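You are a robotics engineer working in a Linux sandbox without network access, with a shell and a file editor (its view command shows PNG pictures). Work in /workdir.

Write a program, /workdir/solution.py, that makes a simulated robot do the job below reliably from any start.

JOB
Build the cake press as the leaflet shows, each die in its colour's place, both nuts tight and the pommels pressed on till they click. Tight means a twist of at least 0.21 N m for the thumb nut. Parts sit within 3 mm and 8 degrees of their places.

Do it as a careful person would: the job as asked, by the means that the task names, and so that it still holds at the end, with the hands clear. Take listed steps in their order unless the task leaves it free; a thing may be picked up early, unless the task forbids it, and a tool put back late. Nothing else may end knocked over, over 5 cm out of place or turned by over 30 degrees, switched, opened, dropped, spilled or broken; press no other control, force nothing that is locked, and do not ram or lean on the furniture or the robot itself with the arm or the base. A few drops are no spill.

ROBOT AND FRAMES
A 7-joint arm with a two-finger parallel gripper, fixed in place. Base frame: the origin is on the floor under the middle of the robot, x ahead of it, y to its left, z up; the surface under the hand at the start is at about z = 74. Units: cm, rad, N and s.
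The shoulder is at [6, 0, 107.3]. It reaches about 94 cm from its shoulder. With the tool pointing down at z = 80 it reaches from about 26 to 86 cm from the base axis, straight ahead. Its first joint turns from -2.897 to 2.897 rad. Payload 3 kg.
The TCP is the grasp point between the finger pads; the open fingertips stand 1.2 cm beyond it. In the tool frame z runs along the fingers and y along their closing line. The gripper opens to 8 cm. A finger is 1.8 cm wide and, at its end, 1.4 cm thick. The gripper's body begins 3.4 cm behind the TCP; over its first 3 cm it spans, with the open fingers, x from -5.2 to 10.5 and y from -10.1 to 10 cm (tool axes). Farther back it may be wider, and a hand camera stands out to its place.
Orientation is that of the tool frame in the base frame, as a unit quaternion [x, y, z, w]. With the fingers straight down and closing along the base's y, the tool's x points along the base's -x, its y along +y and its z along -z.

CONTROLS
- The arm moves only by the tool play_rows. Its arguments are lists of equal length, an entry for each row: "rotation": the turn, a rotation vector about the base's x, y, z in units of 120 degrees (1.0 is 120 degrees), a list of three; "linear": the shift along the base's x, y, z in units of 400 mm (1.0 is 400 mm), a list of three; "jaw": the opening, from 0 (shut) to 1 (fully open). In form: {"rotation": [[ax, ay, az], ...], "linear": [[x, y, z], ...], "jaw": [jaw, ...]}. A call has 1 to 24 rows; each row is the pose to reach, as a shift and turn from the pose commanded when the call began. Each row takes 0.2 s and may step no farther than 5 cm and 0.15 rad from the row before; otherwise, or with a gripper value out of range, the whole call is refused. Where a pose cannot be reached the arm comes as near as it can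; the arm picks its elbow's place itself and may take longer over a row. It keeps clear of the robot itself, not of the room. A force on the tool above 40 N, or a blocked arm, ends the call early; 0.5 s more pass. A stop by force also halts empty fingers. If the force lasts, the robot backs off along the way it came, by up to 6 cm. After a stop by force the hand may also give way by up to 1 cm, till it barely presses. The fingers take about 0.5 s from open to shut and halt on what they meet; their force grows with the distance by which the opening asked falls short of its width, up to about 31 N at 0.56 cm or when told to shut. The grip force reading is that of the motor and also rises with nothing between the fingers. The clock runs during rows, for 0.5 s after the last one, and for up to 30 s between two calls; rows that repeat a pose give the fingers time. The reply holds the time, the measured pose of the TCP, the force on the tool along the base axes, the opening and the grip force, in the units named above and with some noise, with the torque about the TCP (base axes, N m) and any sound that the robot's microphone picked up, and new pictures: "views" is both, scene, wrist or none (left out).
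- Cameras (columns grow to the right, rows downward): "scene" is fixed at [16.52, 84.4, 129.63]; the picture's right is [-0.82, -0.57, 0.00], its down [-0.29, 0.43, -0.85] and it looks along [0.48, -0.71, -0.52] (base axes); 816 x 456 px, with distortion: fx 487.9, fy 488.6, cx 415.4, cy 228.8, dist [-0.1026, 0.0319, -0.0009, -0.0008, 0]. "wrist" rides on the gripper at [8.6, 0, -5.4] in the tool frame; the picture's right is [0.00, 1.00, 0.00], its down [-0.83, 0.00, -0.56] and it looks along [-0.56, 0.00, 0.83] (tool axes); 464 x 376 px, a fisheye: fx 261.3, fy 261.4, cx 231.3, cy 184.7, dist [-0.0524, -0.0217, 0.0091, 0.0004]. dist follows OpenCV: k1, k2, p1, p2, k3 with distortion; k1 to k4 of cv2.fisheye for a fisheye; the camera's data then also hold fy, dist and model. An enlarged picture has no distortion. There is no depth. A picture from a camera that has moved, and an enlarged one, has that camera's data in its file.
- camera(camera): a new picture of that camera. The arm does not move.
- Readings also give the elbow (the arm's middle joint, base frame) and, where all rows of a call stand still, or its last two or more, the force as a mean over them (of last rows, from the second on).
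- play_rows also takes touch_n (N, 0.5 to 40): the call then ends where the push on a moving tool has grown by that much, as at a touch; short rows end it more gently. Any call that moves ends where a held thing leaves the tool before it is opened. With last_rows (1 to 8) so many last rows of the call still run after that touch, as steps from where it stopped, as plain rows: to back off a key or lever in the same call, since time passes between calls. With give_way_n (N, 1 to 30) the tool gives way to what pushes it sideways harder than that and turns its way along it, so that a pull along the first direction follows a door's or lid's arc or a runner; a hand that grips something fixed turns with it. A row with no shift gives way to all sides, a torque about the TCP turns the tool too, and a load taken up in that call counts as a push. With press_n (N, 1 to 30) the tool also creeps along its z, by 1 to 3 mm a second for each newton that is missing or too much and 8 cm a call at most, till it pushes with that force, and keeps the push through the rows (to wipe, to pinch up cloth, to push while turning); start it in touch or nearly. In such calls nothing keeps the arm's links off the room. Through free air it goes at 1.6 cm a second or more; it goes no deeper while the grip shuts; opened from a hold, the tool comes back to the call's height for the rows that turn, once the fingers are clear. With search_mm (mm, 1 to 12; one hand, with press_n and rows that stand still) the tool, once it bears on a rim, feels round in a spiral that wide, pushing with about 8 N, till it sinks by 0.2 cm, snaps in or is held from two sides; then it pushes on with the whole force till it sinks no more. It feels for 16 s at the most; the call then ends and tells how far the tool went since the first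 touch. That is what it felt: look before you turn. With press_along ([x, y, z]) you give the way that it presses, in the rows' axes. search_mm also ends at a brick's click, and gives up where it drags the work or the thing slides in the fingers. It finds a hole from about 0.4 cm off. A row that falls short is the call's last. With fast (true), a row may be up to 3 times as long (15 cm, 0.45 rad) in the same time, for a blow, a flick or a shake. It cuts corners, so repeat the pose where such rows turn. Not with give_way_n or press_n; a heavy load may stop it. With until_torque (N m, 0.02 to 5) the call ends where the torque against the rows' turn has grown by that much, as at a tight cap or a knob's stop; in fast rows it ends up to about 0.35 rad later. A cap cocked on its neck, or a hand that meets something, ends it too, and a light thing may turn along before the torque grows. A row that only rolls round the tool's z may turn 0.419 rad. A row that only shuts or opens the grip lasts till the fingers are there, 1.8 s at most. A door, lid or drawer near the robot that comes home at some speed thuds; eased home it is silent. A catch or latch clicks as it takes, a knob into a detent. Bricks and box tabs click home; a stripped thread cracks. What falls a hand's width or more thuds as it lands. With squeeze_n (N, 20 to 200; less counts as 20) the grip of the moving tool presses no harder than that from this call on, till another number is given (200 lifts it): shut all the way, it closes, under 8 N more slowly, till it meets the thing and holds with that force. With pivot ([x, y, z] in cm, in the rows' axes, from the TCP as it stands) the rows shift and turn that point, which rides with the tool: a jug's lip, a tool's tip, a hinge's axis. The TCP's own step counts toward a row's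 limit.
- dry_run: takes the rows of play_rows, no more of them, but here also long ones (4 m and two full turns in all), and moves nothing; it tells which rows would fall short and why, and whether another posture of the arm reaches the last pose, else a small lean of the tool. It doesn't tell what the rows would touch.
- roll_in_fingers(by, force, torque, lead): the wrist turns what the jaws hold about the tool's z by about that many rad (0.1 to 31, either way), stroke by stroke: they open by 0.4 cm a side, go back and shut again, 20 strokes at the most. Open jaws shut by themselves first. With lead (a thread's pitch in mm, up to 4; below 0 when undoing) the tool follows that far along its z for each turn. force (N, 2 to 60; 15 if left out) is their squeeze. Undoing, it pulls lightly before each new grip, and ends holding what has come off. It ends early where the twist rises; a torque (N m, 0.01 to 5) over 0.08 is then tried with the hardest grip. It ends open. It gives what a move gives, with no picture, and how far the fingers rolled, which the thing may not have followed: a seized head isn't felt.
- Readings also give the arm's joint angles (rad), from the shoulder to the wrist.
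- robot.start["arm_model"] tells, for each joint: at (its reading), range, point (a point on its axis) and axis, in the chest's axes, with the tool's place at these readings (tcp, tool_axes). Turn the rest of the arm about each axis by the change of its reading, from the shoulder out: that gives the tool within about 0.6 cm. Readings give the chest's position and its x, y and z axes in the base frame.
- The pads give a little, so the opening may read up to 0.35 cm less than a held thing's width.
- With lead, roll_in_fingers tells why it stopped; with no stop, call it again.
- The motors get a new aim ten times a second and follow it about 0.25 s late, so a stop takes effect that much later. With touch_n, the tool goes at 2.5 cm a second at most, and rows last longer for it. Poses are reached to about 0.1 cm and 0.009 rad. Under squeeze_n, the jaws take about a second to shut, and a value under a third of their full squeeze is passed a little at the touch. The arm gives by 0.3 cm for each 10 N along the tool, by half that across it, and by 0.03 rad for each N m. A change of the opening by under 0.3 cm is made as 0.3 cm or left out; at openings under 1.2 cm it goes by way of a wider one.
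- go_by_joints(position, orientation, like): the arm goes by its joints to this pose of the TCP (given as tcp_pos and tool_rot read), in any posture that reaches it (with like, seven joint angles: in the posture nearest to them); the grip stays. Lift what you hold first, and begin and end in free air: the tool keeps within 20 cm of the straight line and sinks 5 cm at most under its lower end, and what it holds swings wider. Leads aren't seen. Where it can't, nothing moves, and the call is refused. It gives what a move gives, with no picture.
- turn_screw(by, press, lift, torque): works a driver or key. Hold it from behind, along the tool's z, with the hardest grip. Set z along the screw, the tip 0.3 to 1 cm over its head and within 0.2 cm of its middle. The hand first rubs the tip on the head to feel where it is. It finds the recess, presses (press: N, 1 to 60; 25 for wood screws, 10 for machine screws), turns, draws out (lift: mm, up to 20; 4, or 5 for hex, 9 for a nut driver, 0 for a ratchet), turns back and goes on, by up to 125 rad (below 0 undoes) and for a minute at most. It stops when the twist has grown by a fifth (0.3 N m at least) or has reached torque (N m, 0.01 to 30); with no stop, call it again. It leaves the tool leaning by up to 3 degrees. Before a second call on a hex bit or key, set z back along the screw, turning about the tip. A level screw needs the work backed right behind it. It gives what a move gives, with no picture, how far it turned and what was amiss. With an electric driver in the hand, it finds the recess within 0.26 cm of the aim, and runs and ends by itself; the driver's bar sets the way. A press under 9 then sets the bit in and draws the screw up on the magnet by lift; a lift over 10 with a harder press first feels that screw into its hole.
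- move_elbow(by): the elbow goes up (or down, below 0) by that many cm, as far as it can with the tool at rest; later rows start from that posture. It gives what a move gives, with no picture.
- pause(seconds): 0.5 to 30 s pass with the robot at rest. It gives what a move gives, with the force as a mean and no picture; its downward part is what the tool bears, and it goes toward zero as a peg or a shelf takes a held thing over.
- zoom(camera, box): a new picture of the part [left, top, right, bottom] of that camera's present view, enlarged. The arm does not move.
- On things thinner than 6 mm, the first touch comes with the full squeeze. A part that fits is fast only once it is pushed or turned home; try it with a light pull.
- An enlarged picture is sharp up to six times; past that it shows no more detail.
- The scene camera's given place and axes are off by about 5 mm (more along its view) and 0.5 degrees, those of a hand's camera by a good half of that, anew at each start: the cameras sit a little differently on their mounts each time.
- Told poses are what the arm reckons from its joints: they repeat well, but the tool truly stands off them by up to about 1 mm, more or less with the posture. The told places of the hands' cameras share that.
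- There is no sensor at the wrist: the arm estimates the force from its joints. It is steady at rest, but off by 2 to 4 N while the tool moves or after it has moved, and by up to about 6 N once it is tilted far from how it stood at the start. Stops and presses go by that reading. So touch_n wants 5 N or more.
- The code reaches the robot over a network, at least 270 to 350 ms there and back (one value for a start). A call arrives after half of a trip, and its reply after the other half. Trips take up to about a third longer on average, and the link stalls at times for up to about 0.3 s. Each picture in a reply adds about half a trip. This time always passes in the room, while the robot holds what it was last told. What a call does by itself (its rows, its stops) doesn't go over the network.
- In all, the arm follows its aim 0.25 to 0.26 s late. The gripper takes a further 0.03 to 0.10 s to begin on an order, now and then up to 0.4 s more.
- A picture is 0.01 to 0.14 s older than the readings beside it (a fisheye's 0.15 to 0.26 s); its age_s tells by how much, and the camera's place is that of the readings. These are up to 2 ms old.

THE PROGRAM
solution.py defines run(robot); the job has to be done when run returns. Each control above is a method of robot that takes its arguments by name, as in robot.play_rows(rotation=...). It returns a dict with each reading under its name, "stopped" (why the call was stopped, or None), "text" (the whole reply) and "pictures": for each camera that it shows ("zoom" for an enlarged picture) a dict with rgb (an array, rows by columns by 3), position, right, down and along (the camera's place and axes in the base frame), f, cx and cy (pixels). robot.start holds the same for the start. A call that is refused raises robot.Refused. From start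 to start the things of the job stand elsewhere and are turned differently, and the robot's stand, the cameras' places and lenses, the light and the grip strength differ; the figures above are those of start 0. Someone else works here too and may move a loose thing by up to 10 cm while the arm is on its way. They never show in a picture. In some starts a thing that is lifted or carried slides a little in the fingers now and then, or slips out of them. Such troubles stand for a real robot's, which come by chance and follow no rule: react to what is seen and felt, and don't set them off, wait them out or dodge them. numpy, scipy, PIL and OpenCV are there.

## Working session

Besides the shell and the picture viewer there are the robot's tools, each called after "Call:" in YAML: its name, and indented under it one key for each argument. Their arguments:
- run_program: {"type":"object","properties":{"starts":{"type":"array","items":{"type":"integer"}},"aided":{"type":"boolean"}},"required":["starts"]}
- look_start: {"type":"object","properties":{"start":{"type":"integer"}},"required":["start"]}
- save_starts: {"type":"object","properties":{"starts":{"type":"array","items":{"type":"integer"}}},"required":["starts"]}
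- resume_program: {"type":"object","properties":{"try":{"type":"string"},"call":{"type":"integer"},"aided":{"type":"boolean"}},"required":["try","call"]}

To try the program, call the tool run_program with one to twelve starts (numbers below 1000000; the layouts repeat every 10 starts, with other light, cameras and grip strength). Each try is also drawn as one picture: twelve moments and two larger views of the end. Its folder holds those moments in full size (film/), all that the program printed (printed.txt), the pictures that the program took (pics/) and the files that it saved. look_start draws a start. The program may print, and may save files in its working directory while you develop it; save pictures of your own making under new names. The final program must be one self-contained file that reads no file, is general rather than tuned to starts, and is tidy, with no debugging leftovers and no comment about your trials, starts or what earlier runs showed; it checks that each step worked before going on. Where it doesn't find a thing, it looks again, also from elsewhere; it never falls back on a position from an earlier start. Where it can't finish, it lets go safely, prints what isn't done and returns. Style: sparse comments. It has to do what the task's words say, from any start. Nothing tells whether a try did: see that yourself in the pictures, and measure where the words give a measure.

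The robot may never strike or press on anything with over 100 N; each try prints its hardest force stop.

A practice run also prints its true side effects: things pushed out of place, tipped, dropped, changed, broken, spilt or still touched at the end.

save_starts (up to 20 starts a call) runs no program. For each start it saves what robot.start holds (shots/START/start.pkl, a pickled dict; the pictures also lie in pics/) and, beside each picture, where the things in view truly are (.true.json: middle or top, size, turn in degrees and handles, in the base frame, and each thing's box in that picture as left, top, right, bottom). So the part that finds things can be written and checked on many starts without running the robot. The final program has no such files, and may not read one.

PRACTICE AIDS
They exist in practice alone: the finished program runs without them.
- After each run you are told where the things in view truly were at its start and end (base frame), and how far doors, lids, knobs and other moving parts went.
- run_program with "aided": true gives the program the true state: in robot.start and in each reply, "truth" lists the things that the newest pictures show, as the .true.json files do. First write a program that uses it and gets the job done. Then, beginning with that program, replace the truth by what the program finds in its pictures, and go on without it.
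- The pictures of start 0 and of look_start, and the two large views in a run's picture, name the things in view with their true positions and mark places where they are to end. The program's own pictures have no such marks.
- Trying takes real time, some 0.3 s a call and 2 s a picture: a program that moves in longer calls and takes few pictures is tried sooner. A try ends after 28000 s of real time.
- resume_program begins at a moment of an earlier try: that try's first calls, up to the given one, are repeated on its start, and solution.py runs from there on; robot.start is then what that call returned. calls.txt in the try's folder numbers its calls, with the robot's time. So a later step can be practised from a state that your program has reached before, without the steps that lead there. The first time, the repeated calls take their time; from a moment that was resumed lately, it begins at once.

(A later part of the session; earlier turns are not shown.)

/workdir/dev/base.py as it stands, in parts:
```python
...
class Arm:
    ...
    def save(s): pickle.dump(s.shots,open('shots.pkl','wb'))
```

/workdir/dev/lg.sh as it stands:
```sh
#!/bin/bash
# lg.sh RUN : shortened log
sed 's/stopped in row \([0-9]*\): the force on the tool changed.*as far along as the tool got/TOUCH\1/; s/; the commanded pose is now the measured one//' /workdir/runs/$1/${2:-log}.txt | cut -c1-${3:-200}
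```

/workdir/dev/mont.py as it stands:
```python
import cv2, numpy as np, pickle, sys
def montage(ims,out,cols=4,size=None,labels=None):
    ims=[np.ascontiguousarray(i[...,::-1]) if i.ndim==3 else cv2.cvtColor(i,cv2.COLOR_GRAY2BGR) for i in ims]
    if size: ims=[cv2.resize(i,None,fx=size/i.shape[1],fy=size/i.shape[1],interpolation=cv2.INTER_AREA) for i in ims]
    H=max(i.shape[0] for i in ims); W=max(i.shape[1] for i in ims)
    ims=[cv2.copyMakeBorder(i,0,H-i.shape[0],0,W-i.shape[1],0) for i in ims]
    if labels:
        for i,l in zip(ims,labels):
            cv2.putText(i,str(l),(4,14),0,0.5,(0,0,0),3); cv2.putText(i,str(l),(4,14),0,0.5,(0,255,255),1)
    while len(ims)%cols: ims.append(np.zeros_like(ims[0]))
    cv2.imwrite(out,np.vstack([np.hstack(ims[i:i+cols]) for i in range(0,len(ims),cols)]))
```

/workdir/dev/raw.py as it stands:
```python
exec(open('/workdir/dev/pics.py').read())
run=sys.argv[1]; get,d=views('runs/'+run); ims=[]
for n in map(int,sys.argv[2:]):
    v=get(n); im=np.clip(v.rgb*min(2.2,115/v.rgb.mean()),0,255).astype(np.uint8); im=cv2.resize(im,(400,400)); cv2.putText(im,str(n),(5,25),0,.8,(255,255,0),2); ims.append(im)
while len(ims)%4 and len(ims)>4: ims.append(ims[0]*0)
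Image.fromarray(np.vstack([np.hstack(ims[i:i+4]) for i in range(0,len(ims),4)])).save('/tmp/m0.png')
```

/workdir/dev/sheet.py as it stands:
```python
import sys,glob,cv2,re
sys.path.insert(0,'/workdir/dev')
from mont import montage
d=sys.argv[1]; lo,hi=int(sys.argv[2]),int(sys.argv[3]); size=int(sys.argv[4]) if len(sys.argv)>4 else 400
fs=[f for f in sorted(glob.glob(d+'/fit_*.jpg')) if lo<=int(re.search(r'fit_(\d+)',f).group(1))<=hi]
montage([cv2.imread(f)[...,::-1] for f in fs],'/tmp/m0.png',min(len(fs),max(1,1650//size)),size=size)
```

Call:
run_program:
  starts: [31,32,36,37]
  aided: true

```text
start 31: the program ran to its end; ended at 5615 s after 1672 calls; force stops 0; side effects: none; picture: runs/031_start31/film.png
truly, at the start (base frame, cm): press base middle [63.5, -7.5, 79.1], turned -89.0 degrees; bed plate middle [74.5, -5.5, 75.6], turned -86.0 degrees; guide bar middle [46.9, -5.1, 74.5], turned 71.0 degrees; yellow pattern die middle [76.9, 34.3, 74.8], turned 44.0 degrees; forming tube middle [71.8, 20.6, 75.7], turned -16.0 degrees; plunger middle [53.0, -26.2, 78.6], turned 8.0 degrees; guide bush middle [40.2, -23.6, 74.9], turned 70.0 degrees; red pattern die middle [35.0, 8.6, 74.8], turned 151.0 degrees; forming tube middle [83.1, 24.3, 75.7], turned -32.0 degrees; plunger middle [64.8, -36.8, 78.6], turned -84.0 degrees; guide bush middle [59.3, -39.0, 74.9], turned 175.0 degrees; green pattern die middle [47.4, 29.3, 74.8], turned 143.0 degrees; forming tube middle [56.2, 17.4, 75.7], turned 160.0 degrees; plunger middle [73.6, -26.5, 78.6], turned -158.0 degrees; guide bush middle [54.2, -49.3, 74.9], turned -26.0 degrees; black pommel middle [67.1, -30.2, 75.4], turned -97.0 degrees
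truly, at the end (base frame, cm): press base middle [63.4, -7.5, 79.1], turned -88.0 degrees; bed plate middle [63.4, -7.5, 76.0], turned 92.0 degrees; guide bar middle [63.5, -7.5, 82.3], turned 92.0 degrees; forming tube middle [63.2, 0.3, 77.3], turned -169.0 degrees; plunger middle [63.6, -15.3, 81.8], turned -62.0 degrees; guide bush middle [63.5, -7.5, 82.7], turned -124.0 degrees; forming tube middle [63.6, -15.3, 77.3], turned 50.0 degrees; plunger middle [63.2, 0.3, 81.8], turned -34.0 degrees; guide bush middle [63.2, 0.3, 82.7], turned 2.0 degrees; forming tube middle [63.3, -7.5, 77.3], turned 136.0 degrees; plunger middle [63.4, -7.5, 81.8], turned -140.0 degrees; guide bush middle [63.6, -15.3, 82.7], turned -45.0 degrees; black pommel middle [63.5, -7.5, 86.7], turned -101.0 degrees; black pommel middle [63.2, 0.3, 86.6], turned 145.0 degrees; black pommel middle [63.6, -15.3, 86.6], turned 47.0 degrees; thumb nut middle [63.8, -21.0, 83.6], turned 54.0 degrees
Try 1: the hand has no room to fit the bed plate.
Try 1: the part slipped out of the fingers.
Try 2: the red die was not seen on its seat.
Try 3: the red die was not seen on its seat.
Try 1: the part slipped out of the fingers.
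Try 1: the part slipped out of the fingers.
Try 1: the part slipped out of the fingers.
Try 1: the part slipped out of the fingers.
Try 1: the part slipped out of the fingers.
Try 1: the plunger is no longer where it was seen.
Try 2: the part slipped out of the fingers.
Try 3: the plunger was not seen on its seat.
Try 4: the plunger was not seen on its seat.
Try 5: the plunger is no longer where it was seen.
Try 1: the part slipped out of the fingers.
Try 2: the bush could not be stood upright.
Try 1: the part slipped out of the fingers.
Try 1: the part slipped out of the fingers.
Try 1: the part slipped out of the fingers.
Try 1: the part slipped out of the fingers.
Try 2: the pommel was not seen on its seat.
Try 3: the base was not found again.
Try 4: the pommel was not seen on its seat.
Try 5: the base was not found again.
Try 1: the part slipped out of the fingers.
Try 2: the pommel is no longer where it was seen.
Try 3: the pommel is no longer where it was seen.
Try 1: the part slipped out of the fingers.
The press is built.

start 32: the program ran to its end; ended at 291 s after 139 calls; force stops 0; side effects: none; picture: runs/031_start32/film.png
truly, at the start (base frame, cm): press base middle [62.3, 9.5, 79.1], turned -93.0 degrees; bed plate middle [75.8, 6.9, 75.6], turned -94.0 degrees; guide bar middle [42.9, 2.6, 74.5], turned -138.0 degrees; yellow pattern die middle [56.1, 30.7, 74.8], turned -41.0 degrees; forming tube middle [54.2, 39.5, 75.7], turned -90.0 degrees; plunger middle [61.4, -34.0, 78.6], turned 150.0 degrees; guide bush middle [70.2, -37.0, 74.9], turned 102.0 degrees; red pattern die middle [76.0, 47.3, 74.8], turned 78.0 degrees; forming tube middle [68.0, 32.8, 75.7], turned 164.0 degrees; plunger middle [53.8, -19.1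, 78.6], turned 85.0 degrees; guide bush middle [63.4, -15.0, 74.9], turned -100.0 degrees; green pattern die middle [58.7, 49.5, 74.8], turned -158.0 degrees; forming tube middle [49.4, 22.9, 75.7], turned 179.0 degrees; plunger middle [77.0, -34.0, 78.6], turned 77.0 degrees; guide bush middle [42.0, -13.8, 74.9], turned 94.0 degrees; black pommel middle [38.1, -21.3, 75.4], turned -25.0 degrees
truly, at the end (base frame, cm): press base middle [62.3, 9.5, 79.1], turned -93.0 degrees; bed plate middle [68.9, 9.5, 75.3], turned -93.0 degrees; guide bar middle [42.9, 2.6, 74.5], turned -138.0 degrees; yellow pattern die middle [56.1, 30.7, 74.8], turned -41.0 degrees; forming tube middle [54.2, 39.5, 75.7], turned -90.0 degrees; plunger middle [61.4, -34.0, 78.6], turned 150.0 degrees; guide bush middle [70.2, -37.0, 74.9], turned 102.0 degrees; red pattern die middle [76.0, 47.3, 74.8], turned 78.0 degrees; forming tube middle [68.0, 32.8, 75.7], turned 164.0 degrees; plunger middle [53.8, -19.1, 78.6], turned 85.0 degrees; guide bush middle [63.4, -15.0, 74.9], turned -100.0 degrees; green pattern die middle [58.7, 49.5, 74.8], turned -158.0 degrees; forming tube middle [49.4, 22.9, 75.7], turned 179.0 degrees; plunger middle [77.0, -34.0, 78.6], turned 77.0 degrees; guide bush middle [42.0, -13.8, 74.9], turned 94.0 degrees; black pommel middle [38.1, -21.3, 75.4], turned -25.0 degrees
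Try 1: the part slipped out of the fingers.
Try 2: the bed plate was not seen on its seat.
Try 3: the bed plate was not seen on its seat.
Try 4: the hand cannot get at the bed plate.
Try 5: the hand cannot get at the bed plate.
Try 6: the hand cannot get at the bed plate.
Try 7: the hand cannot get at the bed plate.
Try 8: the hand cannot get at the bed plate.
Try 9: the hand cannot get at the bed plate.
Stopped, as 9 tries failed. Not fitted: bed plate, red die, yellow die, green die, tube, tube, tube, plunger, plunger, plunger, guide bar, bush, bush, bush, thumb nut, thumb nut, pommel, pommel, pommel.

start 36: the program ran to its end; ended at 1478 s after 462 calls; force stops 0; side effects: none; picture: runs/031_start36/film.png
truly, at the start (base frame, cm): press base middle [40.9, -48.0, 79.1], turned -135.0 degrees; bed plate middle [48.2, -55.2, 75.6], turned -138.0 degrees; guide bar middle [33.0, -39.4, 74.5], turned -133.0 degrees; yellow pattern die middle [52.3, -26.9, 74.8], turned -169.0 degrees; forming tube middle [81.5, -43.7, 75.7], turned 123.0 degrees; plunger middle [27.3, -71.2, 78.6], turned -147.0 degrees; guide bush middle [16.2, -67.3, 74.9], turned -177.0 degrees; red pattern die middle [33.7, -26.5, 74.8], turned -122.0 degrees; forming tube middle [56.2, -15.4, 75.7], turned -168.0 degrees; plunger middle [16.4, -77.1, 78.6], turned -128.0 degrees; guide bush middle [12.8, -34.8, 74.9], turned -151.0 degrees; green pattern die middle [67.3, -38.0, 74.8], turned 83.0 degrees; forming tube middle [35.5, -16.1, 75.7], turned 150.0 degrees; plunger middle [22.6, -64.2, 78.6], turned -167.0 degrees; guide bush middle [11.1, -54.2, 74.9], turned 155.0 degrees; black pommel middle [30.8, -84.4, 75.4], turned 32.0 degrees
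truly, at the end (base frame, cm): press base middle [40.9, -48.0, 79.1], turned -135.0 degrees; bed plate middle [40.9, -48.1, 76.0], turned -135.0 degrees; guide bar middle [27.1, -40.9, 74.5], turned -152.0 degrees; yellow pattern die middle [46.5, -42.5, 76.4], turned 68.0 degrees; forming tube middle [81.5, -43.7, 75.7], turned 123.0 degrees; plunger middle [7.9, -69.7, 78.6], turned -162.0 degrees; guide bush middle [16.2, -67.3, 74.9], turned -177.0 degrees; red pattern die middle [34.5, -41.8, 74.8], turned -131.0 degrees; forming tube middle [56.2, -15.4, 75.7], turned -168.0 degrees; plunger middle [-1.6, -72.6, 78.6], turned -141.0 degrees; guide bush middle [12.8, -34.8, 74.9], turned -151.0 degrees; green pattern die middle [39.6, -57.4, 75.8], turned -19.0 degrees; forming tube middle [35.5, -16.1, 75.7], turned 150.0 degrees; plunger middle [19.6, -55.1, 78.6], turned -168.0 degrees; guide bush middle [11.1, -54.2, 74.9], turned 155.0 degrees; black pommel middle [27.7, -71.8, 75.4], turned 67.0 degrees
Try 1: the part slipped out of the fingers.
Try 1: the part slipped out of the fingers.
Try 1: the part slipped out of the fingers.
Try 2: the hand met something on its way.
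Try 1: the part slipped out of the fingers.
Try 2: the green die is no longer where it was seen.
Try 3: the green die is no longer where it was seen.
Try 4: the green die is no longer where it was seen.
Try 5: the green die is no longer where it was seen.
Try 6: the green die is no longer where it was seen.
Try 7: the green die is no longer where it was seen.
Try 8: the green die is no longer where it was seen.
Try 9: the green die is no longer where it was seen.
Stopped, as 9 tries failed. Not fitted: green die, tube, tube, tube, plunger, plunger, plunger, guide bar, bush, bush, bush, thumb nut, thumb nut, pommel, pommel, pommel.

start 37: the program ran to its end; ended at 2877 s after 920 calls; force stops 0; side effects: none; picture: runs/031_start37/film.png
truly, at the start (base frame, cm): press base middle [67.3, 9.3, 79.1], turned -88.0 degrees; bed plate middle [79.4, 17.3, 75.6], turned -96.0 degrees; guide bar middle [50.3, 7.6, 74.5], turned 121.0 degrees; yellow pattern die middle [51.9, 44.8, 74.8], turned -170.0 degrees; forming tube middle [48.5, 27.7, 75.7], turned -87.0 degrees; plunger middle [55.4, -14.2, 78.6], turned 4.0 degrees; guide bush middle [62.2, -11.9, 74.9], turned -176.0 degrees; red pattern die middle [78.4, 39.3, 74.8], turned -163.0 degrees; forming tube middle [41.5, 43.5, 75.7], turned 143.0 degrees; plunger middle [77.2, -10.9, 78.6], turned 44.0 degrees; guide bush middle [48.2, -21.7, 74.9], turned -54.0 degrees; green pattern die middle [59.9, 54.3, 74.8], turned 174.0 degrees; forming tube middle [69.7, 37.4, 75.7], turned 176.0 degrees; plunger middle [70.2, -20.8, 78.6], turned -102.0 degrees; guide bush middle [57.8, -24.2, 74.9], turned 68.0 degrees; black pommel middle [71.9, -28.6, 75.4], turned -39.0 degrees
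truly, at the end (base frame, cm): press base middle [67.4, 9.3, 79.1], turned -88.0 degrees; bed plate middle [67.3, 9.3, 76.0], turned -88.0 degrees; guide bar middle [41.1, 3.1, 74.5], turned 99.0 degrees; forming tube middle [67.2, 9.3, 77.3], turned -117.0 degrees; plunger middle [55.1, 1.0, 78.5], turned -20.0 degrees; guide bush middle [62.2, -11.9, 74.9], turned -176.0 degrees; forming tube middle [67.6, 1.5, 77.3], turned 77.0 degrees; plunger middle [67.2, 9.3, 81.9], turned 59.0 degrees; guide bush middle [48.2, -21.7, 74.9], turned -54.0 degrees; green pattern die middle [67.6, 1.5, 76.4], turned 179.0 degrees; forming tube middle [67.0, 17.1, 77.3], turned 103.0 degrees; plunger middle [67.0, 17.1, 81.9], turned -67.0 degrees; guide bush middle [57.8, -24.2, 74.9], turned 68.0 degrees; black pommel middle [71.9, -28.6, 75.4], turned -39.0 degrees; black pommel middle [67.6, -35.5, 75.4], turned -130.0 degrees; black pommel middle [83.0, -26.5, 75.4], turned -160.0 degrees
Try 1: the part slipped out of the fingers.
Try 2: the bed plate was not seen on its seat.
Try 3: the bed plate was not seen on its seat.
Try 1: the part slipped out of the fingers.
Try 1: the part slipped out of the fingers.
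Try 1: the part slipped out of the fingers.
Try 2: the green die was not seen on its seat.
Try 3: the green die was not seen on its seat.
Try 4: the part slipped out of the fingers.
Try 1: the part slipped out of the fingers.
Try 2: the tube is no longer where it was seen.
Try 3: the tube is no longer where it was seen.
Try 1: the part slipped out of the fingers.
Try 2: the tube was not seen on its seat.
Try 3: the tube was not seen on its seat.
Try 1: the part slipped out of the fingers.
Try 2: the tube was not seen on its seat.
Try 3: the tube was not seen on its seat.
Try 4: the tube is no longer where it was seen.
Try 5: the tube is no longer where it was seen.
Try 6: the part slipped out of the fingers.
Try 1: the part slipped out of the fingers.
Try 1: the part slipped out of the fingers.
Try 2: the plunger was not seen on its seat.
Try 3: the plunger was not seen on its seat.
Try 4: the plunger is no longer where it was seen.
Try 5: the plunger is no longer where it was seen.
Try 6: the plunger is no longer where it was seen.
Try 7: the plunger is no longer where it was seen.
Try 8: the plunger is no longer where it was seen.
Try 9: the plunger is no longer where it was seen.
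Stopped, as 9 tries failed. Not fitted: plunger, guide bar, bush, bush, bush, thumb nut, thumb nut, pommel, pommel, pommel.
```

```bash
cd /workdir; dev/lg.sh 031_start32 log 260 | sed -n '/STEP state00/,$p'; echo; dev/lg.sh 031_start36 log 260 | sed -n '/STEP state02/,$p' | head -120
```

```text
#70 STEP state00.pkl
#73 slab bed plate 0.807 1 [75.62 7.026 75.139][-0 -0 86.28] False
#76 sight bed plate 1 [0.072 -0.007 0.026] [-0 0 0.009] [80.529 -0 -0]
#79 sight bed plate 0.978 [0.033 -0.034 0.028] [-0 0 -0] [80.55 -0 -0]
#82 grip 5.73 37.1
#84 hold bed plate 0.94 [0.009 -0.001 1.358] [-0.023 -0.001 0.022] [-0.163 0.075 -0.052] 5.73
#84 INJECT at [62.847 9.573 88.188]
#87 TRUTH [[[68.9 9.5 75.3] 161]]
#87 TROUBLE the part slipped out of the fingers
#91 seated bed plate 0.351 [-0.043 -0.169 2.295]
#91 TROUBLE the bed plate was not seen on its seat
#97 base support 0.761
#97 base again [0.004 -0.013 -0] 0.068
#100 seated bed plate 0.298 [-0.061 -0.124 2.281]
#100 TROUBLE the bed plate was not seen on its seat
#106 base support 0.799
#106 base again [-0.009 0.011 -0] 0.041
#110 slab bed plate 0.567 1 [68.561 9.552 74.852][14.95 14.26 86.16] True
#113 slab bed plate 0.599 1 [68.56 9.569 74.831][14.85 14.14 86.18] True
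#113 TROUBLE the hand cannot get at the bed plate
#117 slab bed plate 0.604 1 [68.587 9.592 74.882][14.92 14.18 86.2] True
#117 TROUBLE the hand cannot get at the bed plate
#122 slab bed plate 0.61 1 [68.584 9.594 74.857][14.89 14.09 86.22] True
#122 TROUBLE the hand cannot get at the bed plate
#127 slab bed plate 0.599 1 [68.554 9.595 74.889][14.91 14.17 86.21] True
#127 TROUBLE the hand cannot get at the bed plate
#132 slab bed plate 0.605 1 [68.55 9.569 74.837][14.84 14.13 86.17] True
#132 TROUBLE the hand cannot get at the bed plate
#137 slab bed plate 0.597 1 [68.564 9.578 74.842][14.95 14.16 86.22] True
#137 TROUBLE the hand cannot get at the bed plate
#139 end 345.559 73.339

#242 STEP state02.pkl
#248 sight yellow die 0.929 [-0.074 -0.155 -0.047] [0 0 -0] [-5 0 -0]
#251 grip 4.28 31.1
#253 hold yellow die 0.899 [0.063 -0.036 2.073] [0.046 -0.039 -0.037] [0.005 0.351 -0] 4.28
#253 INJECT at [41.211 -35.55 83.183]
#256 TRUTH [[[42.2 -35.3 75.4] 19]]
#256 TROUBLE the part slipped out of the fingers
#261 inspect [34.491 -41.764 74.01] [red die]
#261   ranked [[red die 180 0.61 45 [34.498 -41.799 74.761]] [red die 0 0.64 43 [34.501 -41.808 74.771]] [red die 90 0.32 -36 [34.36 -41.212 76.227]]]
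#261   ranked [[red die 180 0.61 45 [34.498 -41.799 74.761]] [red die 0 0.64 43 [34.501 -41.808 74.771]] [red die 0 0.62 16 ^ [34.504 -41.812 74.761]]]
#264   ranked [[red die 0 0.56 25 [34.51 -41.761 74.85]] [red die 180 0.53 22 [34.508 -41.762 74.82]] [red die 0 0.57 4 ^ [34.508 -41.754 74.861]]]
#265 inspect [42.203 -35.313 74.01] [yellow die]
#265   ranked [[yellow die 0 0.31 -30 [42.378 -35.46 74.795]] [yellow die 90 0.24 -41 [42.056 -34.961 76.21]] [yellow die 180 0.29 -45 [42.386 -35.478 74.855]]]
#265   ranked [[yellow die 19 0.87 68 ^ [42.114 -35.238 75.476]] [yellow die 19 0.87 68 ^ [42.115 -35.239 75.474]] [yellow die 161 0.66 30 ^ [42.096 -35.23 75.464]]]
#268   ranked [[yellow die 19 0.58 7 ^ [42.155 -35.366 75.318]] [yellow die 19 0.57 4 ^ [42.155 -35.366 75.317]] [yellow die 163 0.44 -31 ^ [42.156 -35.365 75.249]]]
#269 inspect [42.203 -35.313 74.01] [yellow die]
#269   ranked [[yellow die 0 0.31 -32 [42.45 -35.57 74.821]] [yellow die 90 0.26 -38 [42.582 -35.474 76.185]] [yellow die 180 0.28 -50 [42.44 -35.57 74.802]]]
#269   ranked [[yellow die 19 0.89 72 ^ [42.066 -35.273 75.49]] [yellow die 19 0.88 71 ^ [42.068 -35.274 75.486]] [yellow die 161 0.66 31 ^ [42.05 -35.266 75.474]]]
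#272   ranked [[yellow die 18 0.79 51 ^ [42.167 -35.369 75.282]] [yellow die 18 0.78 50 ^ [42.166 -35.369 75.283]] [yellow die 162 0.57 7 ^ [42.156 -35.367 75.257]]]
#275 inspect [42.155 -35.357 74.01] [yellow die]
#275   ranked [[yellow die 0 0.29 -35 [42.297 -35.528 74.822]] [yellow die 90 0.27 -49 [42.16 -35.043 76.238]] [yellow die 180 0.27 -53 [42.334 -35.513 74.807]]]
#275   ranked [[yellow die 19 0.86 69 ^ [42.148 -35.31 75.429]] [yellow die 19 0.86 69 ^ [42.149 -35.311 75.427]] [yellow die 161 0.65 29 ^ [42.134 -35.304 75.41]]]
#278   ranked [[yellow die 19 0.83 61 ^ [42.147 -35.332 75.409]] [yellow die 19 0.83 60 ^ [42.147 -35.332 75.409]] [yellow die 161 0.63 22 ^ [42.136 -35.329 75.384]]]
#281 sight yellow die 0.909 [0.027 -0.036 0.017] [0.658 -0.07 2.146] [35.012 1.872 11.591]
#283 TROUBLE the hand met something on its way
#287 inspect [42.222 -35.414 74.01] [yellow die]
#287   ranked [[yellow die 90 0.25 -40 [43.198 -35.762 76.206]] [yellow die 0 0.27 -40 [42.419 -35.591 74.826]] [yellow die 180 0.29 -47 [42.378 -35.567 74.816]]]
#287   ranked [[yellow die 19 0.86 67 ^ [42.122 -35.297 75.45]] [yellow die 19 0.86 67 ^ [42.124 -35.299 75.446]] [yellow die 161 0.66 33 ^ [42.11 -35.294 75.425]]]
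#290   ranked [[yellow die 19 0.79 51 ^ [42.173 -35.356 75.331]] [yellow die 19 0.79 51 ^ [42.173 -35.356 75.331]] [yellow die 162 0.6 15 ^ [42.164 -35.356 75.302]]]
#293 sight yellow die 0.655 [0.051 -0.063 0.049] [-0.105 -0.286 0.325] [15 0 -0]
#296 grip 4.35 30.7
#297 park [56.75 0.633 74.676] 18.222 18.222 [15.098 -0 0]
#300 hold yellow die 0.416 [0.171 0.116 1.169] [-0.078 0.116 0.292] [0.394 0.597 0.002] 4.35
#301 set down [0.013 0.164 -0.345] TOUCH12 [-0.035 0.527 0.04 2.316 -0.061 0.3 -0.222]
#306 inspect [57.077 0.866 74.01] [yellow die]
#306   ranked [[yellow die 0 0.88 96 [57.298 1.077 74.751]] [yellow die 180 0.59 39 [57.282 1.077 74.75]] [yellow die 90 0.3 -42 [56.78 0.874 76.22]]]
#309 sight yellow die 0.896 [0.032 -0.047 0.015] [-0 0 0] [15 0 -0]
#312 grip 4.25 30.9
#314 hold yellow die 0.944 [0.046 -0.044 2.024] [0.05 -0.038 -0.049] [0.069 0.351 0] 4.25
#317 hold yellow die 0.936 [0.037 -0.042 2.032] [-0.009 0.003 0.007] [-0.155 -0.059 0] 4.25
#320 lowered yellow die -0.012 [0.033 0.02 -0.012] [0.1 1 0]
#323 seated yellow die 0.924 [-0.016 0.037 -0.035]
#323 STEP state03.pkl
#328 sight green die 0.855 [-0.033 -0.007 0.038] [0 0 0] [15 0 -0]
#331 grip 4.25 31.1
#333 hold green die 0.923 [0.057 -0.042 2.049] [0.036 -0.036 -0.032] [-0.123 0.313 -0] 4.25
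#333 INJECT at [39.601 -57.706 82.075]
#336 TRUTH [[[39.6 -57.4 75.8] 148]]
#336 TROUBLE the part slipped out of the fingers
#340 inspect [39.691 -57.482 74.01] [green die]
#340   ranked [[green die 90 0.4 -10 [39.475 -57.139 76.201]] [green die 0 0.36 -21 [39.321 -57.461 74.827]] [green die 180 0.32 -38 [39.724 -57.609 74.847]]]
#340   ranked [[green die 92 0.47 -16 ^ [39.343 -56.948 76.587]] [green die 26 0.45 -20 ^ [39.685 -57.453 75.881]] [green die 144 0.47 -22 ^ [39.757 -57.613 75.078]]]
#341 inspect [39.747 -57.595 74.01] [green die]
#341   ranked [[green die 90 0.4 -11 [39.478 -57.13 76.22]] [green die 0 0.34 -26 [39.791 -57.861 74.818]] [green die 180 0.33 -33 [39.72 -57.616 74.833]]]
#341   ranked [[green die 92 0.49 -12 ^ [39.421 -57.033 76.398]] [green die 91 0.44 -23 ^ [39.058 -56.454 77.649]] [green die 91 0.42 -25 ^ [39.041 -56.476 79.062]]]
#346 inspect [39.708 -57.464 74.01] [green die]
#346   ranked [[green die 90 0.43 -4 [39.647 -57.295 76.202]] [green die 0 0.42 -7 [39.502 -57.453 74.803]] [green die 180 0.43 -7 [40.2 -58.748 74.819]]]
#346   ranked [[green die 148 0.72 47 ^ [39.673 -57.425 75.592]] [green die 47 0.61 12 ^ [41.22 -56.519 76.142]] [green die 117 0.6 10 ^ [39.988 -57.196 77.73]]]
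#349   ranked [[green die 148 0.67 31 ^ [39.767 -57.783 75.219]]]
#352 inspect [39.741 -57.738 74.01] [green die]
#352   ranked [[green die 90 0.46 2 [39.397 -57.103 76.131]] [green die 0 0.34 -24 [39.615 -57.572 74.816]] [green die 180 0.33 -35 [39.85 -57.728 74.831]]]
#352   ranked [[green die 90 0.57 4 ^ [39.465 -57.23 75.836]] [green die 92 0.57 4 ^ [39.888 -57.522 77.717]] [green die 91 0.46 -17 ^ [39.387 -56.836 79.38]]]
#353 inspect [39.642 -57.563 74.01] [green die]
#353   ranked [[green die 90 0.51 12 [39.41 -57.098 76.128]] [green die 0 0.39 -14 [39.669 -57.537 74.832]] [green die 180 0.36 -25 [40.16 -58.071 74.799]]]
#353   ranked [[green die 65 0.6 14 ^ [37.322 -55.137 79.066]] [green die 90 0.58 7 ^ [39.469 -57.227 75.853]] [green die 92 0.56 3 ^ [39.886 -57.503 77.763]]]
#354 inspect [39.684 -57.619 74.01] [green die]
#354   ranked [[green die 90 0.5 10 [39.4 -57.095 76.151]] [green die 0 0.36 -19 [39.631 -57.588 74.814]] [green die 180 0.35 -28 [39.671 -57.512 74.823]]]
#354   ranked [[green die 92 0.55 0 ^ [39.874 -57.486 77.797]] [green die 88 0.53 -5 ^ [39.445 -57.165 76.066]] [green die 113 0.43 -19 ^ [38.063 -56.683 76.717]]]
#354 TROUBLE the green die is no longer where it was seen
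#358 inspect [39.231 -56.748 74.01] [green die]
#358   ranked [[green die 90 0.38 -16 [39.776 -57.427 76.202]] [green die 0 0.38 -17 [39.55 -57.167 74.8]] [green die 180 0.36 -25 [39.549 -57.173 74.801]]]
#358   ranked [[green die 47 0.64 17 ^ [38.872 -55.253 78.832]] [green die 117 0.63 15 ^ [39.674 -56.832 78.24]] [green die 117 0.62 14 ^ [39.579 -56.65 78.457]]]
#361   ranked [[green die 47 0.44 -21 ^ [39.616 -56.931 76.961]] [green die 116 0.42 -25 ^ [39.976 -57.365 77.583]]]
#364 inspect [39.963 -57.398 74.01] [green die]
#364   ranked [[green die 90 0.59 21 [39.64 -57.309 76.207]] [green die 180 0.45 0 [40.075 -58.614 74.813]] [green die 0 0.39 -10 [39.57 -57.476 74.808]]]
#364   ranked [[green die 148 0.89 44 ^ [39.719 -57.585 75.511]] [green die 148 0.87 42 ^ [39.654 -57.402 75.718]] [green die 32 0.81 26 ^ [39.726 -57.597 75.516]]]
#367   ranked [[green die 33 0.69 13 ^ [39.498 -57.187 75.993]] [green die 147 0.65 13 ^ [39.511 -57.223 75.923]] [green die 147 0.65 12 ^ [39.51 -57.222 75.924]]]
#370 inspect [39.645 -57.435 74.01] [green die]
#370   ranked [[green die 180 0.37 -22 [39.805 -57.924 74.808]] [green die 0 0.32 -30 [39.719 -57.398 74.813]] [green die 90 0.32 -185 [38.167 -57.219 76.211]]]
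#370   ranked [[green die 148 0.74 54 ^ [39.626 -57.415 75.842]] [green die 148 0.73 52 ^ [39.626 -57.41 75.862]] [green die 32 0.74 44 ^ [39.638 -57.416 75.919]]]
#373   ranked [[green die 148 0.56 2 ^ [39.592 -57.355 75.766]] [green die 148 0.55 0 ^ [39.592 -57.355 75.767]] [green die 31 0.51 -10 ^ [39.626 -57.397 75.929]]]
#374 inspect [39.606 -57.539 74.01] [green die]
#374   ranked [[green die 180 0.39 -18 [39.764 -57.849 74.821]] [green die 0 0.35 -22 [39.493 -57.512 74.814]] [green die 90 0.31 -186 [38.13 -57.169 76.211]]]
#374   ranked [[green die 148 0.74 53 ^ [39.595 -57.359 75.722]] [green die 148 0.73 52 ^ [39.595 -57.363 75.703]] [green die 32 0.74 44 ^ [39.608 -57.367 75.765]]]
#377   ranked [[green die 148 0.73 51 ^ [39.594 -57.341 75.783]] [green die 148 0.73 51 ^ [39.594 -57.34 75.783]] [green die 32 0.73 41 ^ [39.606 -57.352 75.815]]]
#380 inspect [39.732 -57.579 74.01] [green die]
#380   ranked [[green die 90 0.47 4 [39.4 -57.132 76.179]] [green die 0 0.37 -17 [39.855 -57.747 74.784]] [green die 180 0.36 -27 [40.156 -58.081 74.808]]]
#380   ranked [[green die 94 0.54 -2 ^ [39.908 -57.545 77.681]] [green die 90 0.46 -18 ^ [39.182 -56.369 77.647]] [green die 92 0.46 -18 ^ [39.428 -56.928 79.167]]]
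#381 inspect [39.667 -57.585 74.01] [green die]
#381   ranked [[green die 90 0.43 -4 [39.406 -57.121 76.185]] [green die 0 0.35 -22 [39.647 -57.55 74.818]] [green die 180 0.32 -36 [39.89 -57.767 74.817]]]
#381   ranked [[green die 94 0.58 7 ^ [39.893 -57.528 77.705]] [green die 94 0.57 3 ^ [39.901 -57.542 77.679]] [green die 92 0.43 -25 ^ [39.485 -56.945 79.065]]]
#382 inspect [39.676 -57.601 74.01] [green die]
#382   ranked [[green die 90 0.42 -5 [39.405 -57.132 76.166]] [green die 0 0.35 -23 [39.663 -57.319 74.799]] [green die 180 0.35 -29 [40.163 -58.1 74.802]]]
#382   ranked [[green die 94 0.57 3 ^ [39.887 -57.52 77.722]] [green die 94 0.57 3 ^ [39.891 -57.527 77.709]] [green die 24 0.49 -13 ^ [39.663 -57.449 75.962]]]
#382 TROUBLE the green die is no longer where it was seen
#386 inspect [39.201 -56.798 74.01] [green die]
#386   ranked [[green die 90 0.4 -10 [39.856 -57.593 76.201]] [green die 0 0.36 -21 [39.568 -57.159 74.805]] [green die 180 0.35 -27 [39.52 -57.186 74.807]]]
#386   ranked [[green die 147 0.71 43 ^ [39.601 -57.301 75.755]] [green die 47 0.65 18 ^ [39.958 -57.768 76.059]] [green die 117 0.63 15 ^ [39.628 -56.797 78.312]]]
#389   ranked [[green die 148 0.7 41 ^ [39.686 -57.468 75.57]] [green die 48 0.43 -18 ^ [40.646 -59.135 74.448]] [green die 116 0.36 -37 ^ [40.213 -57.859 77.019]]]
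#392 inspect [39.76 -57.599 74.01] [green die]
#392   ranked [[green die 90 0.46 2 [39.442 -57.139 76.151]] [green die 0 0.34 -25 [39.609 -57.446 74.799]] [green die 180 0.32 -36 [40.169 -58.12 74.823]]]
#392   ranked [[green die 93 0.57 5 ^ [39.943 -57.573 77.645]] [green die 93 0.5 -10 ^ [39.828 -57.404 78.043]] [green die 92 0.43 -25 ^ [39.432 -56.898 79.259]]]
#393 inspect [39.756 -57.543 74.01] [green die]
#393   ranked [[green die 90 0.43 -3 [39.445 -57.133 76.179]] [green die 0 0.36 -20 [39.572 -57.405 74.804]] [green die 180 0.33 -35 [40.076 -58.236 74.814]]]
#393   ranked [[green die 93 0.58 7 ^ [39.94 -57.546 77.708]] [green die 88 0.46 -18 ^ [39.277 -56.52 77.447]] [green die 67 0.42 -19 ^ [38.208 -55.912 77.61]]]
#394 inspect [39.742 -57.647 74.01] [green die]
#394   ranked [[green die 90 0.47 3 [39.439 -57.143 76.155]] [green die 0 0.37 -18 [39.557 -57.359 74.806]] [green die 180 0.35 -30 [39.475 -57.689 74.839]]]
#394   ranked [[green die 93 0.57 3 ^ [39.937 -57.56 77.671]] [green die 88 0.49 -12 ^ [39.282 -56.554 77.351]] [green die 26 0.46 -18 ^ [39.373 -57.079 76.349]]]
#394 TROUBLE the green die is no longer where it was seen
#398 inspect [39.285 -56.846 74.01] [green die]
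#398   ranked [[green die 90 0.38 -15 [39.836 -57.543 76.203]] [green die 0 0.38 -16 [39.637 -57.429 74.81]] [green die 180 0.33 -34 [39.422 -57.528 74.824]]]
#398   ranked [[green die 133 0.62 20 ^ [40.023 -57.845 76.065]] [green die 117 0.64 17 ^ [39.625 -56.738 78.475]] [green die 133 0.61 17 ^ [38.929 -55.353 78.846]]]
#401   ranked [[green die 48 0.45 -14 ^ [40.694 -59.032 74.576]] [green die 133 0.39 -23 ^ [38.215 -53.973 80.467]] [green die 131 0.42 -24 ^ [40.631 -58.884 74.81]]]
#404 inspect [39.701 -57.561 74.01] [green die]
#404   ranked [[green die 90 0.62 22 [39.634 -57.194 76.209]] [green die 0 0.46 1 [40.084 -58.641 74.809]] [green die 180 0.37 -11 [40.141 -58.707 74.811]]]
#404   ranked [[green die 148 0.89 42 ^ [39.724 -57.567 75.482]] [green die 148 0.89 41 ^ [39.652 -57.365 75.718]] [green die 90 0.62 22 [39.634 -57.194 76.209]]]
#407   ranked [[green die 148 0.75 24 ^ [39.681 -57.524 75.544]] [green die 148 0.75 24 ^ [39.684 -57.529 75.537]] [green die 90 0.45 0 [39.56 -57.111 76.226]]]
#410 inspect [39.749 -57.641 74.01] [green die]
#410   ranked [[green die 90 0.46 1 [39.362 -57.136 76.174]] [green die 0 0.38 -16 [39.58 -57.622 74.798]] [green die 180 0.35 -29 [40.097 -58.105 74.843]]]
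#410   ranked [[green die 91 0.56 2 ^ [39.449 -57.287 75.779]] [green die 93 0.55 1 ^ [39.847 -57.549 77.721]] [green die 92 0.46 -18 ^ [39.324 -56.809 79.441]]]
```

View /workdir/runs/031_start32/film.png

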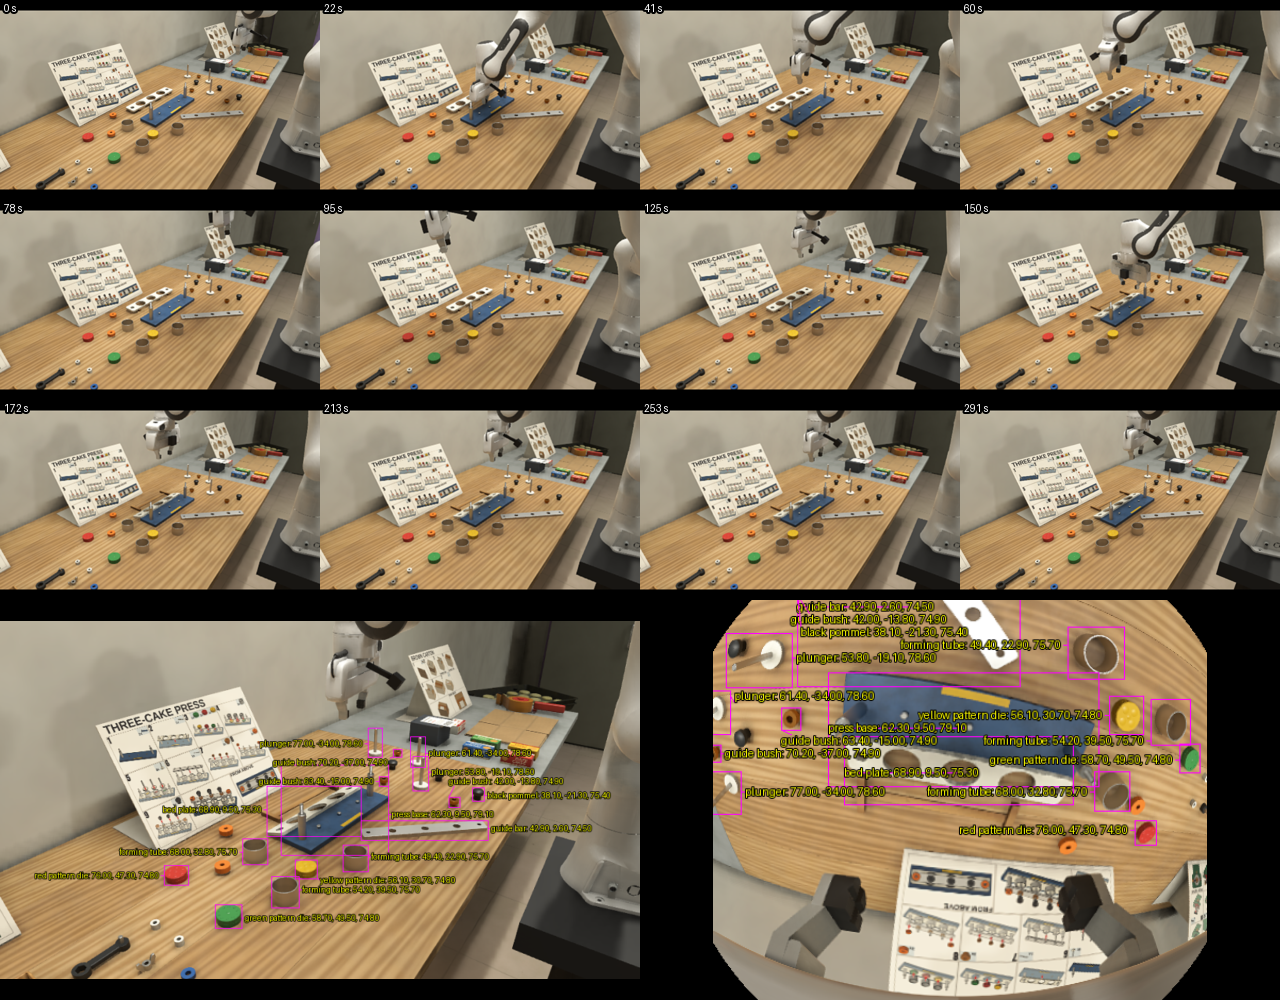

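```bash
cd /workdir; dev/lg.sh 031_start36 log 260 | sed -n '/STEP state01/,/STEP state02/p'; python dev/sheet.py runs/031_start36 236 242; for r in runs/02[6-9]* runs/03*; do grep -h " seated " $r/log.txt; done | awk '{k=$3; for(i=4;i<=NF;i++) if($i ~ /^[0-9.]+$/){s=$i; break}; b=int(s*10)/10; c[k" "b]++} END{for(x in c) print x, c[x]}' | sort | awk '{a[$1]=a[$1]" "$2":"$3} END{for(k in a) print k, a[k]}'
```

```text
#225 STEP state01.pkl
#230 sight red die 0.929 [-0.076 -0.121 0.019] [0 0 0] [15 0 -0]
#233 grip 4.25 31.2
#235 hold red die 0.947 [0.055 -0.045 2.063] [0.045 -0.049 -0.045] [0.124 0.27 0] 4.25
#235 INJECT at [40.076 -47.124 81.088]
#238 TRUTH [[[34.5 -41.8 74.8] 180]]
#238 TROUBLE the part slipped out of the fingers
#242 seated red die 0.461 [-0.038 -0.128 -0.449]
#242 STEP state02.pkl
guide  0.6:6 0.7:9 0.8:6
bed  0.2:7 0.3:1 0.9:26 1:2
red  0.2:2 0.4:1 0.7:1 0.8:8 0.9:16
yellow  0.8:17 0.9:9
bush  0.1:1 0.2:1 0.7:60
thumb  0.2:2 0.9:139 1:2
tube  0.1:4 0.5:1 0.6:3 0.7:40 0.8:26 0.9:1
plunger  0.2:2 0.3:2 0.9:67
pommel  0.1:5 0.2:1 0.5:12 0.6:13 0.7:10 0.8:22
green  0.2:2 0.8:3 0.9:21
```

View /tmp/m0.png

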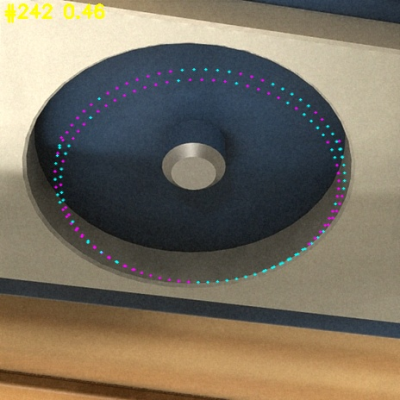

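```bash
cd /workdir; python dev/raw.py 031_start36 339 340 346 349 351 352 364 370; dev/lg.sh 031_start37 log 250 | sed -n '/STEP state09/,$p' | grep -v "hold\|grip" | head -60
```

```text
#625 STEP state09.pkl
#628 inspect [67.487 26.274 73.99] [plunger]
#628   ranked [[plunger 102 0.28 -52 [66.673 24.915 75.429]] [plunger 0 0.21 -240 [67.761 23.044 78.594]]]
#628   ranked [[plunger 24 0.49 -15 ^ [67.411 23.992 78.948]] [plunger 69 0.43 -33 ^ [64.669 28.652 77.184]] [plunger 70 0.39 -34 ^ [64.548 27.386 80.432]]]
#629 inspect [92.824 29.877 73.99] [plunger]
#629   ranked [[plunger 0 0.41 -11 [93.398 26.986 78.59]] [plunger 102 0.32 -23 [95.24 26.789 75.407]]]
#629   ranked [[plunger 121 0.61 10 ^ [95.357 28.201 75.495]] [plunger 22 0.55 0 ^ [96.118 27.556 78.972]] [plunger 177 0.34 -15 ^ [95.489 27.103 78.877]]]
#630 inspect [50.624 20.159 73.99] [plunger]
#630   ranked [[plunger 102 0.8 90 [48.319 19.499 75.399]] [plunger 0 0.25 -60 [51.302 19.768 78.574]]]
#630   ranked [[plunger 102 0.8 90 [48.319 19.499 75.399]] [plunger 102 0.71 41 ^ [48.319 19.486 75.436]] [plunger 57 0.66 29 ^ [49.049 18.727 78.376]]]
#633   ranked [[plunger 102 0.76 79 [48.321 19.492 75.414]] [plunger 102 0.73 46 ^ [48.322 19.486 75.442]] [plunger 57 0.41 -35 ^ [49.066 18.707 78.444]]]
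#636 inspect [48.384 19.521 73.99] [plunger]
#636   ranked [[plunger 102 0.64 62 [48.366 19.484 75.391]] [plunger 0 0.18 -82 [46.647 18.85 78.582]]]
#636   ranked [[plunger 102 0.64 62 [48.366 19.484 75.391]] [plunger 95 0.54 -3 ^ [47.824 19.265 76.345]] [plunger 106 0.47 -25 ^ [48.161 19.422 75.551]]]
#639   ranked [[plunger 102 0.63 61 [48.405 19.513 75.333]]]
#642 sight plunger 0.892 [0.039 0.002 0.025] [-0 0 0.012] [-16.106 0.789 -4.768]
#647 park [51.641 23.154 76.345] 101.898 102 [-76.444 -2.349 -2.594]
#651 set down [0.107 -0.036 -0.242] TOUCH12 [0.764 0.506 -0.14 2.384 0.016 0.241 1.365]
#656 inspect [48.465 26.172 73.99] [plunger]
#656   ranked [[plunger 102 0.7 81 [48.434 26.185 75.444]] [plunger 0 0.19 -78 [48.616 23.117 78.592]]]
#656   ranked [[plunger 102 0.7 81 [48.434 26.185 75.444]] [plunger 63 0.67 24 ^ [49.753 28.928 78.637]] [plunger 107 0.51 -11 ^ [48.35 26.047 75.748]]]
#659   ranked [[plunger 102 0.63 59 [48.415 26.178 75.471]] [plunger 63 0.25 -72 ^ [50.929 29.722 76.763]]]
#662 sight plunger 0.551 [-0.021 0.133 0] [0 0 -0.567] [103.642 -32.825 -36.381]
#667 park [48.777 26.224 73.998] 0.228 0 [81.453 49.176 19.766]
#671 set down [0.004 0.02 0.03] TOUCH12 [-0.264 0.567 0.562 2.257 0.941 0.801 -2.524]
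#677 inspect [50.55 27.294 73.99] [plunger]
#677   ranked [[plunger 0 0.93 145 [48.709 26.233 78.538]] [plunger 102 0.25 -57 [51.432 27.782 75.399]]]
#680 sight plunger 0.922 [0.086 0.009 0.048] [0 0 0] [15 0 -0]
#685 INJECT at [64.121 1.568 89.709]
#688 TRUTH [[[53.1 0.9 75.9] 95] [[67.2 9.3 81.9] 0] [[67 17.1 81.9] 0]]
#688 TROUBLE the part slipped out of the fingers
#691 seated plunger 0.24 [-0 0 0.009]
#691 TROUBLE the plunger was not seen on its seat
#697 base support 0.789
#697 base again [-0.035 0.016 -0] -0.024
#700 seated plunger 0.232 [-0.016 -0.014 -0.048]
#700 TROUBLE the plunger was not seen on its seat
#706 base support 0.808
#706 base again [-0.039 -0 -0] -0.012
#710 inspect [68.178 -9.927 73.99] [plunger]
#710   ranked [[plunger 0 0.17 -85 [65.717 -12.052 78.608]] [plunger 102 0.23 -224 [68.634 -8.647 75.38]]]
#710   ranked [[plunger 46 0.49 -15 ^ [68.198 -8.641 79.218]] [plunger 42 0.48 -17 ^ [67.461 -5.275 80.225]] [plunger 44 0.43 -31 ^ [67.443 -4.439 81.169]]]
#711 inspect [56.497 0.467 73.99] [plunger]
#711   ranked [[plunger 102 0.39 -19 [53.457 0.998 75.428]] [plunger 0 0.22 -70 [57.494 2.038 78.601]]]
#711   ranked [[plunger 65 0.35 -47 ^ [53.427 -2.687 77.973]] [plunger 109 0.34 -60 ^ [53.418 0.725 75.719]] [plunger 23 0.34 -63 ^ [57.095 1.935 78.376]]]
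#714 inspect [72.3 58.363 73.99] [plunger]
#714   ranked [[plunger 0 0.25 -61 [70.68 57.922 78.581]] [plunger 102 0.25 -63 [69.537 57.803 75.405]]]
#714   ranked [[plunger 113 0.33 -37 ^ [75.555 58.763 76.517]] [plunger 44 0.37 -45 ^ [71.976 60.667 79.084]] [plunger 136 0.33 -57 ^ [71.238 61.305 77.735]]]
#715 inspect [56.451 0.397 73.99] [plunger]
#715   ranked [[plunger 102 0.39 -17 [53.462 0.173 75.413]] [plunger 0 0.28 -53 [56.965 1.825 78.586]]]
#715   ranked [[plunger 88 0.5 -17 ^ [53.566 1.68 76.168]] [plunger 22 0.45 -30 ^ [57.022 1.068 78.749]] [plunger 113 0.44 -33 ^ [53.172 1.073 75.762]]]
#716 inspect [65.811 58.285 73.99] [plunger]
#716   ranked [[plunger 102 0.26 -64 [68.788 61.371 75.403]] [plunger 0 0.21 -76 [64.627 58.728 78.593]]]
#716   ranked [[plunger 21 0.38 -51 ^ [65.433 58.405 79.129]] [plunger 43 0.33 -54 ^ [65.098 61.143 78.478]] [plunger 136 0.3 -75 ^ [68.402 60.513 77.184]]]
#719 inspect [67.529 26.26 73.99] [plunger]
#719   ranked [[plunger 102 0.24 -64 [66.55 23.319 75.408]] [plunger 0 0.21 -239 [67.733 22.993 78.58]]]
#719   ranked [[plunger 69 0.48 -19 ^ [64.536 27.361 80.653]] [plunger 69 0.48 -20 ^ [64.575 27.833 79.421]] [plunger 24 0.45 -25 ^ [67.087 24.344 80.208]]]
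#720 inspect [56.228 0.822 73.99] [plunger]
#720   ranked [[plunger 102 0.52 21 [53.322 0.933 75.415]] [plunger 0 0.26 -57 [56.225 1.617 78.59]]]
#720   ranked [[plunger 95 0.83 71 ^ [53.064 1.017 75.887]] [plunger 66 0.67 30 ^ [53.311 1.337 77.672]] [plunger 102 0.52 21 [53.322 0.933 75.415]]]Traceback (most recent call last):
  File "/workdir/dev/raw.py", line 4, in <module>
    v=get(n); im=np.clip(v.rgb*min(2.2,115/v.rgb.mean()),0,255).astype(np.uint8); im=cv2.resize(im,(400,400)); cv2.putText(im,str(n),(5,25),0,.8,(255,255,0),2); ims.append(im)
  File "<string>", line 18, in get
ValueError: 349 is not in list
```

View /tmp/m0.png

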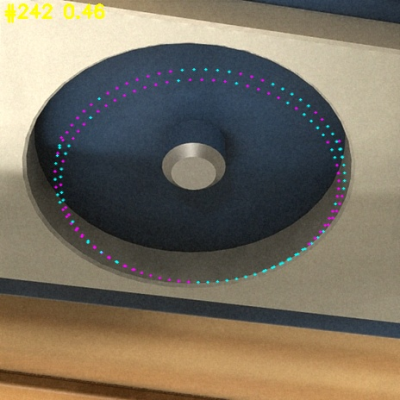

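```bash
cd /workdir; sed -i 's/^for n in map(int,sys.argv\[2:\]):/for n in map(int,sys.argv[2:]):\n    try: get(n)\n    except ValueError: n-=1/' dev/raw.py; python dev/raw.py 031_start36 339 340 346 349 351 352 364 370; cp /tmp/m0.png /tmp/m1.png; python dev/raw.py 031_start37 709 711 715 720 628 629 710 714; python -c "
from PIL import Image
import numpy as np
Image.fromarray(np.vstack([np.array(Image.open(f)) for f in ('/tmp/m1.png','/tmp/m0.png')])).save('/tmp/m0.png')"
```

```text
(no output)
```

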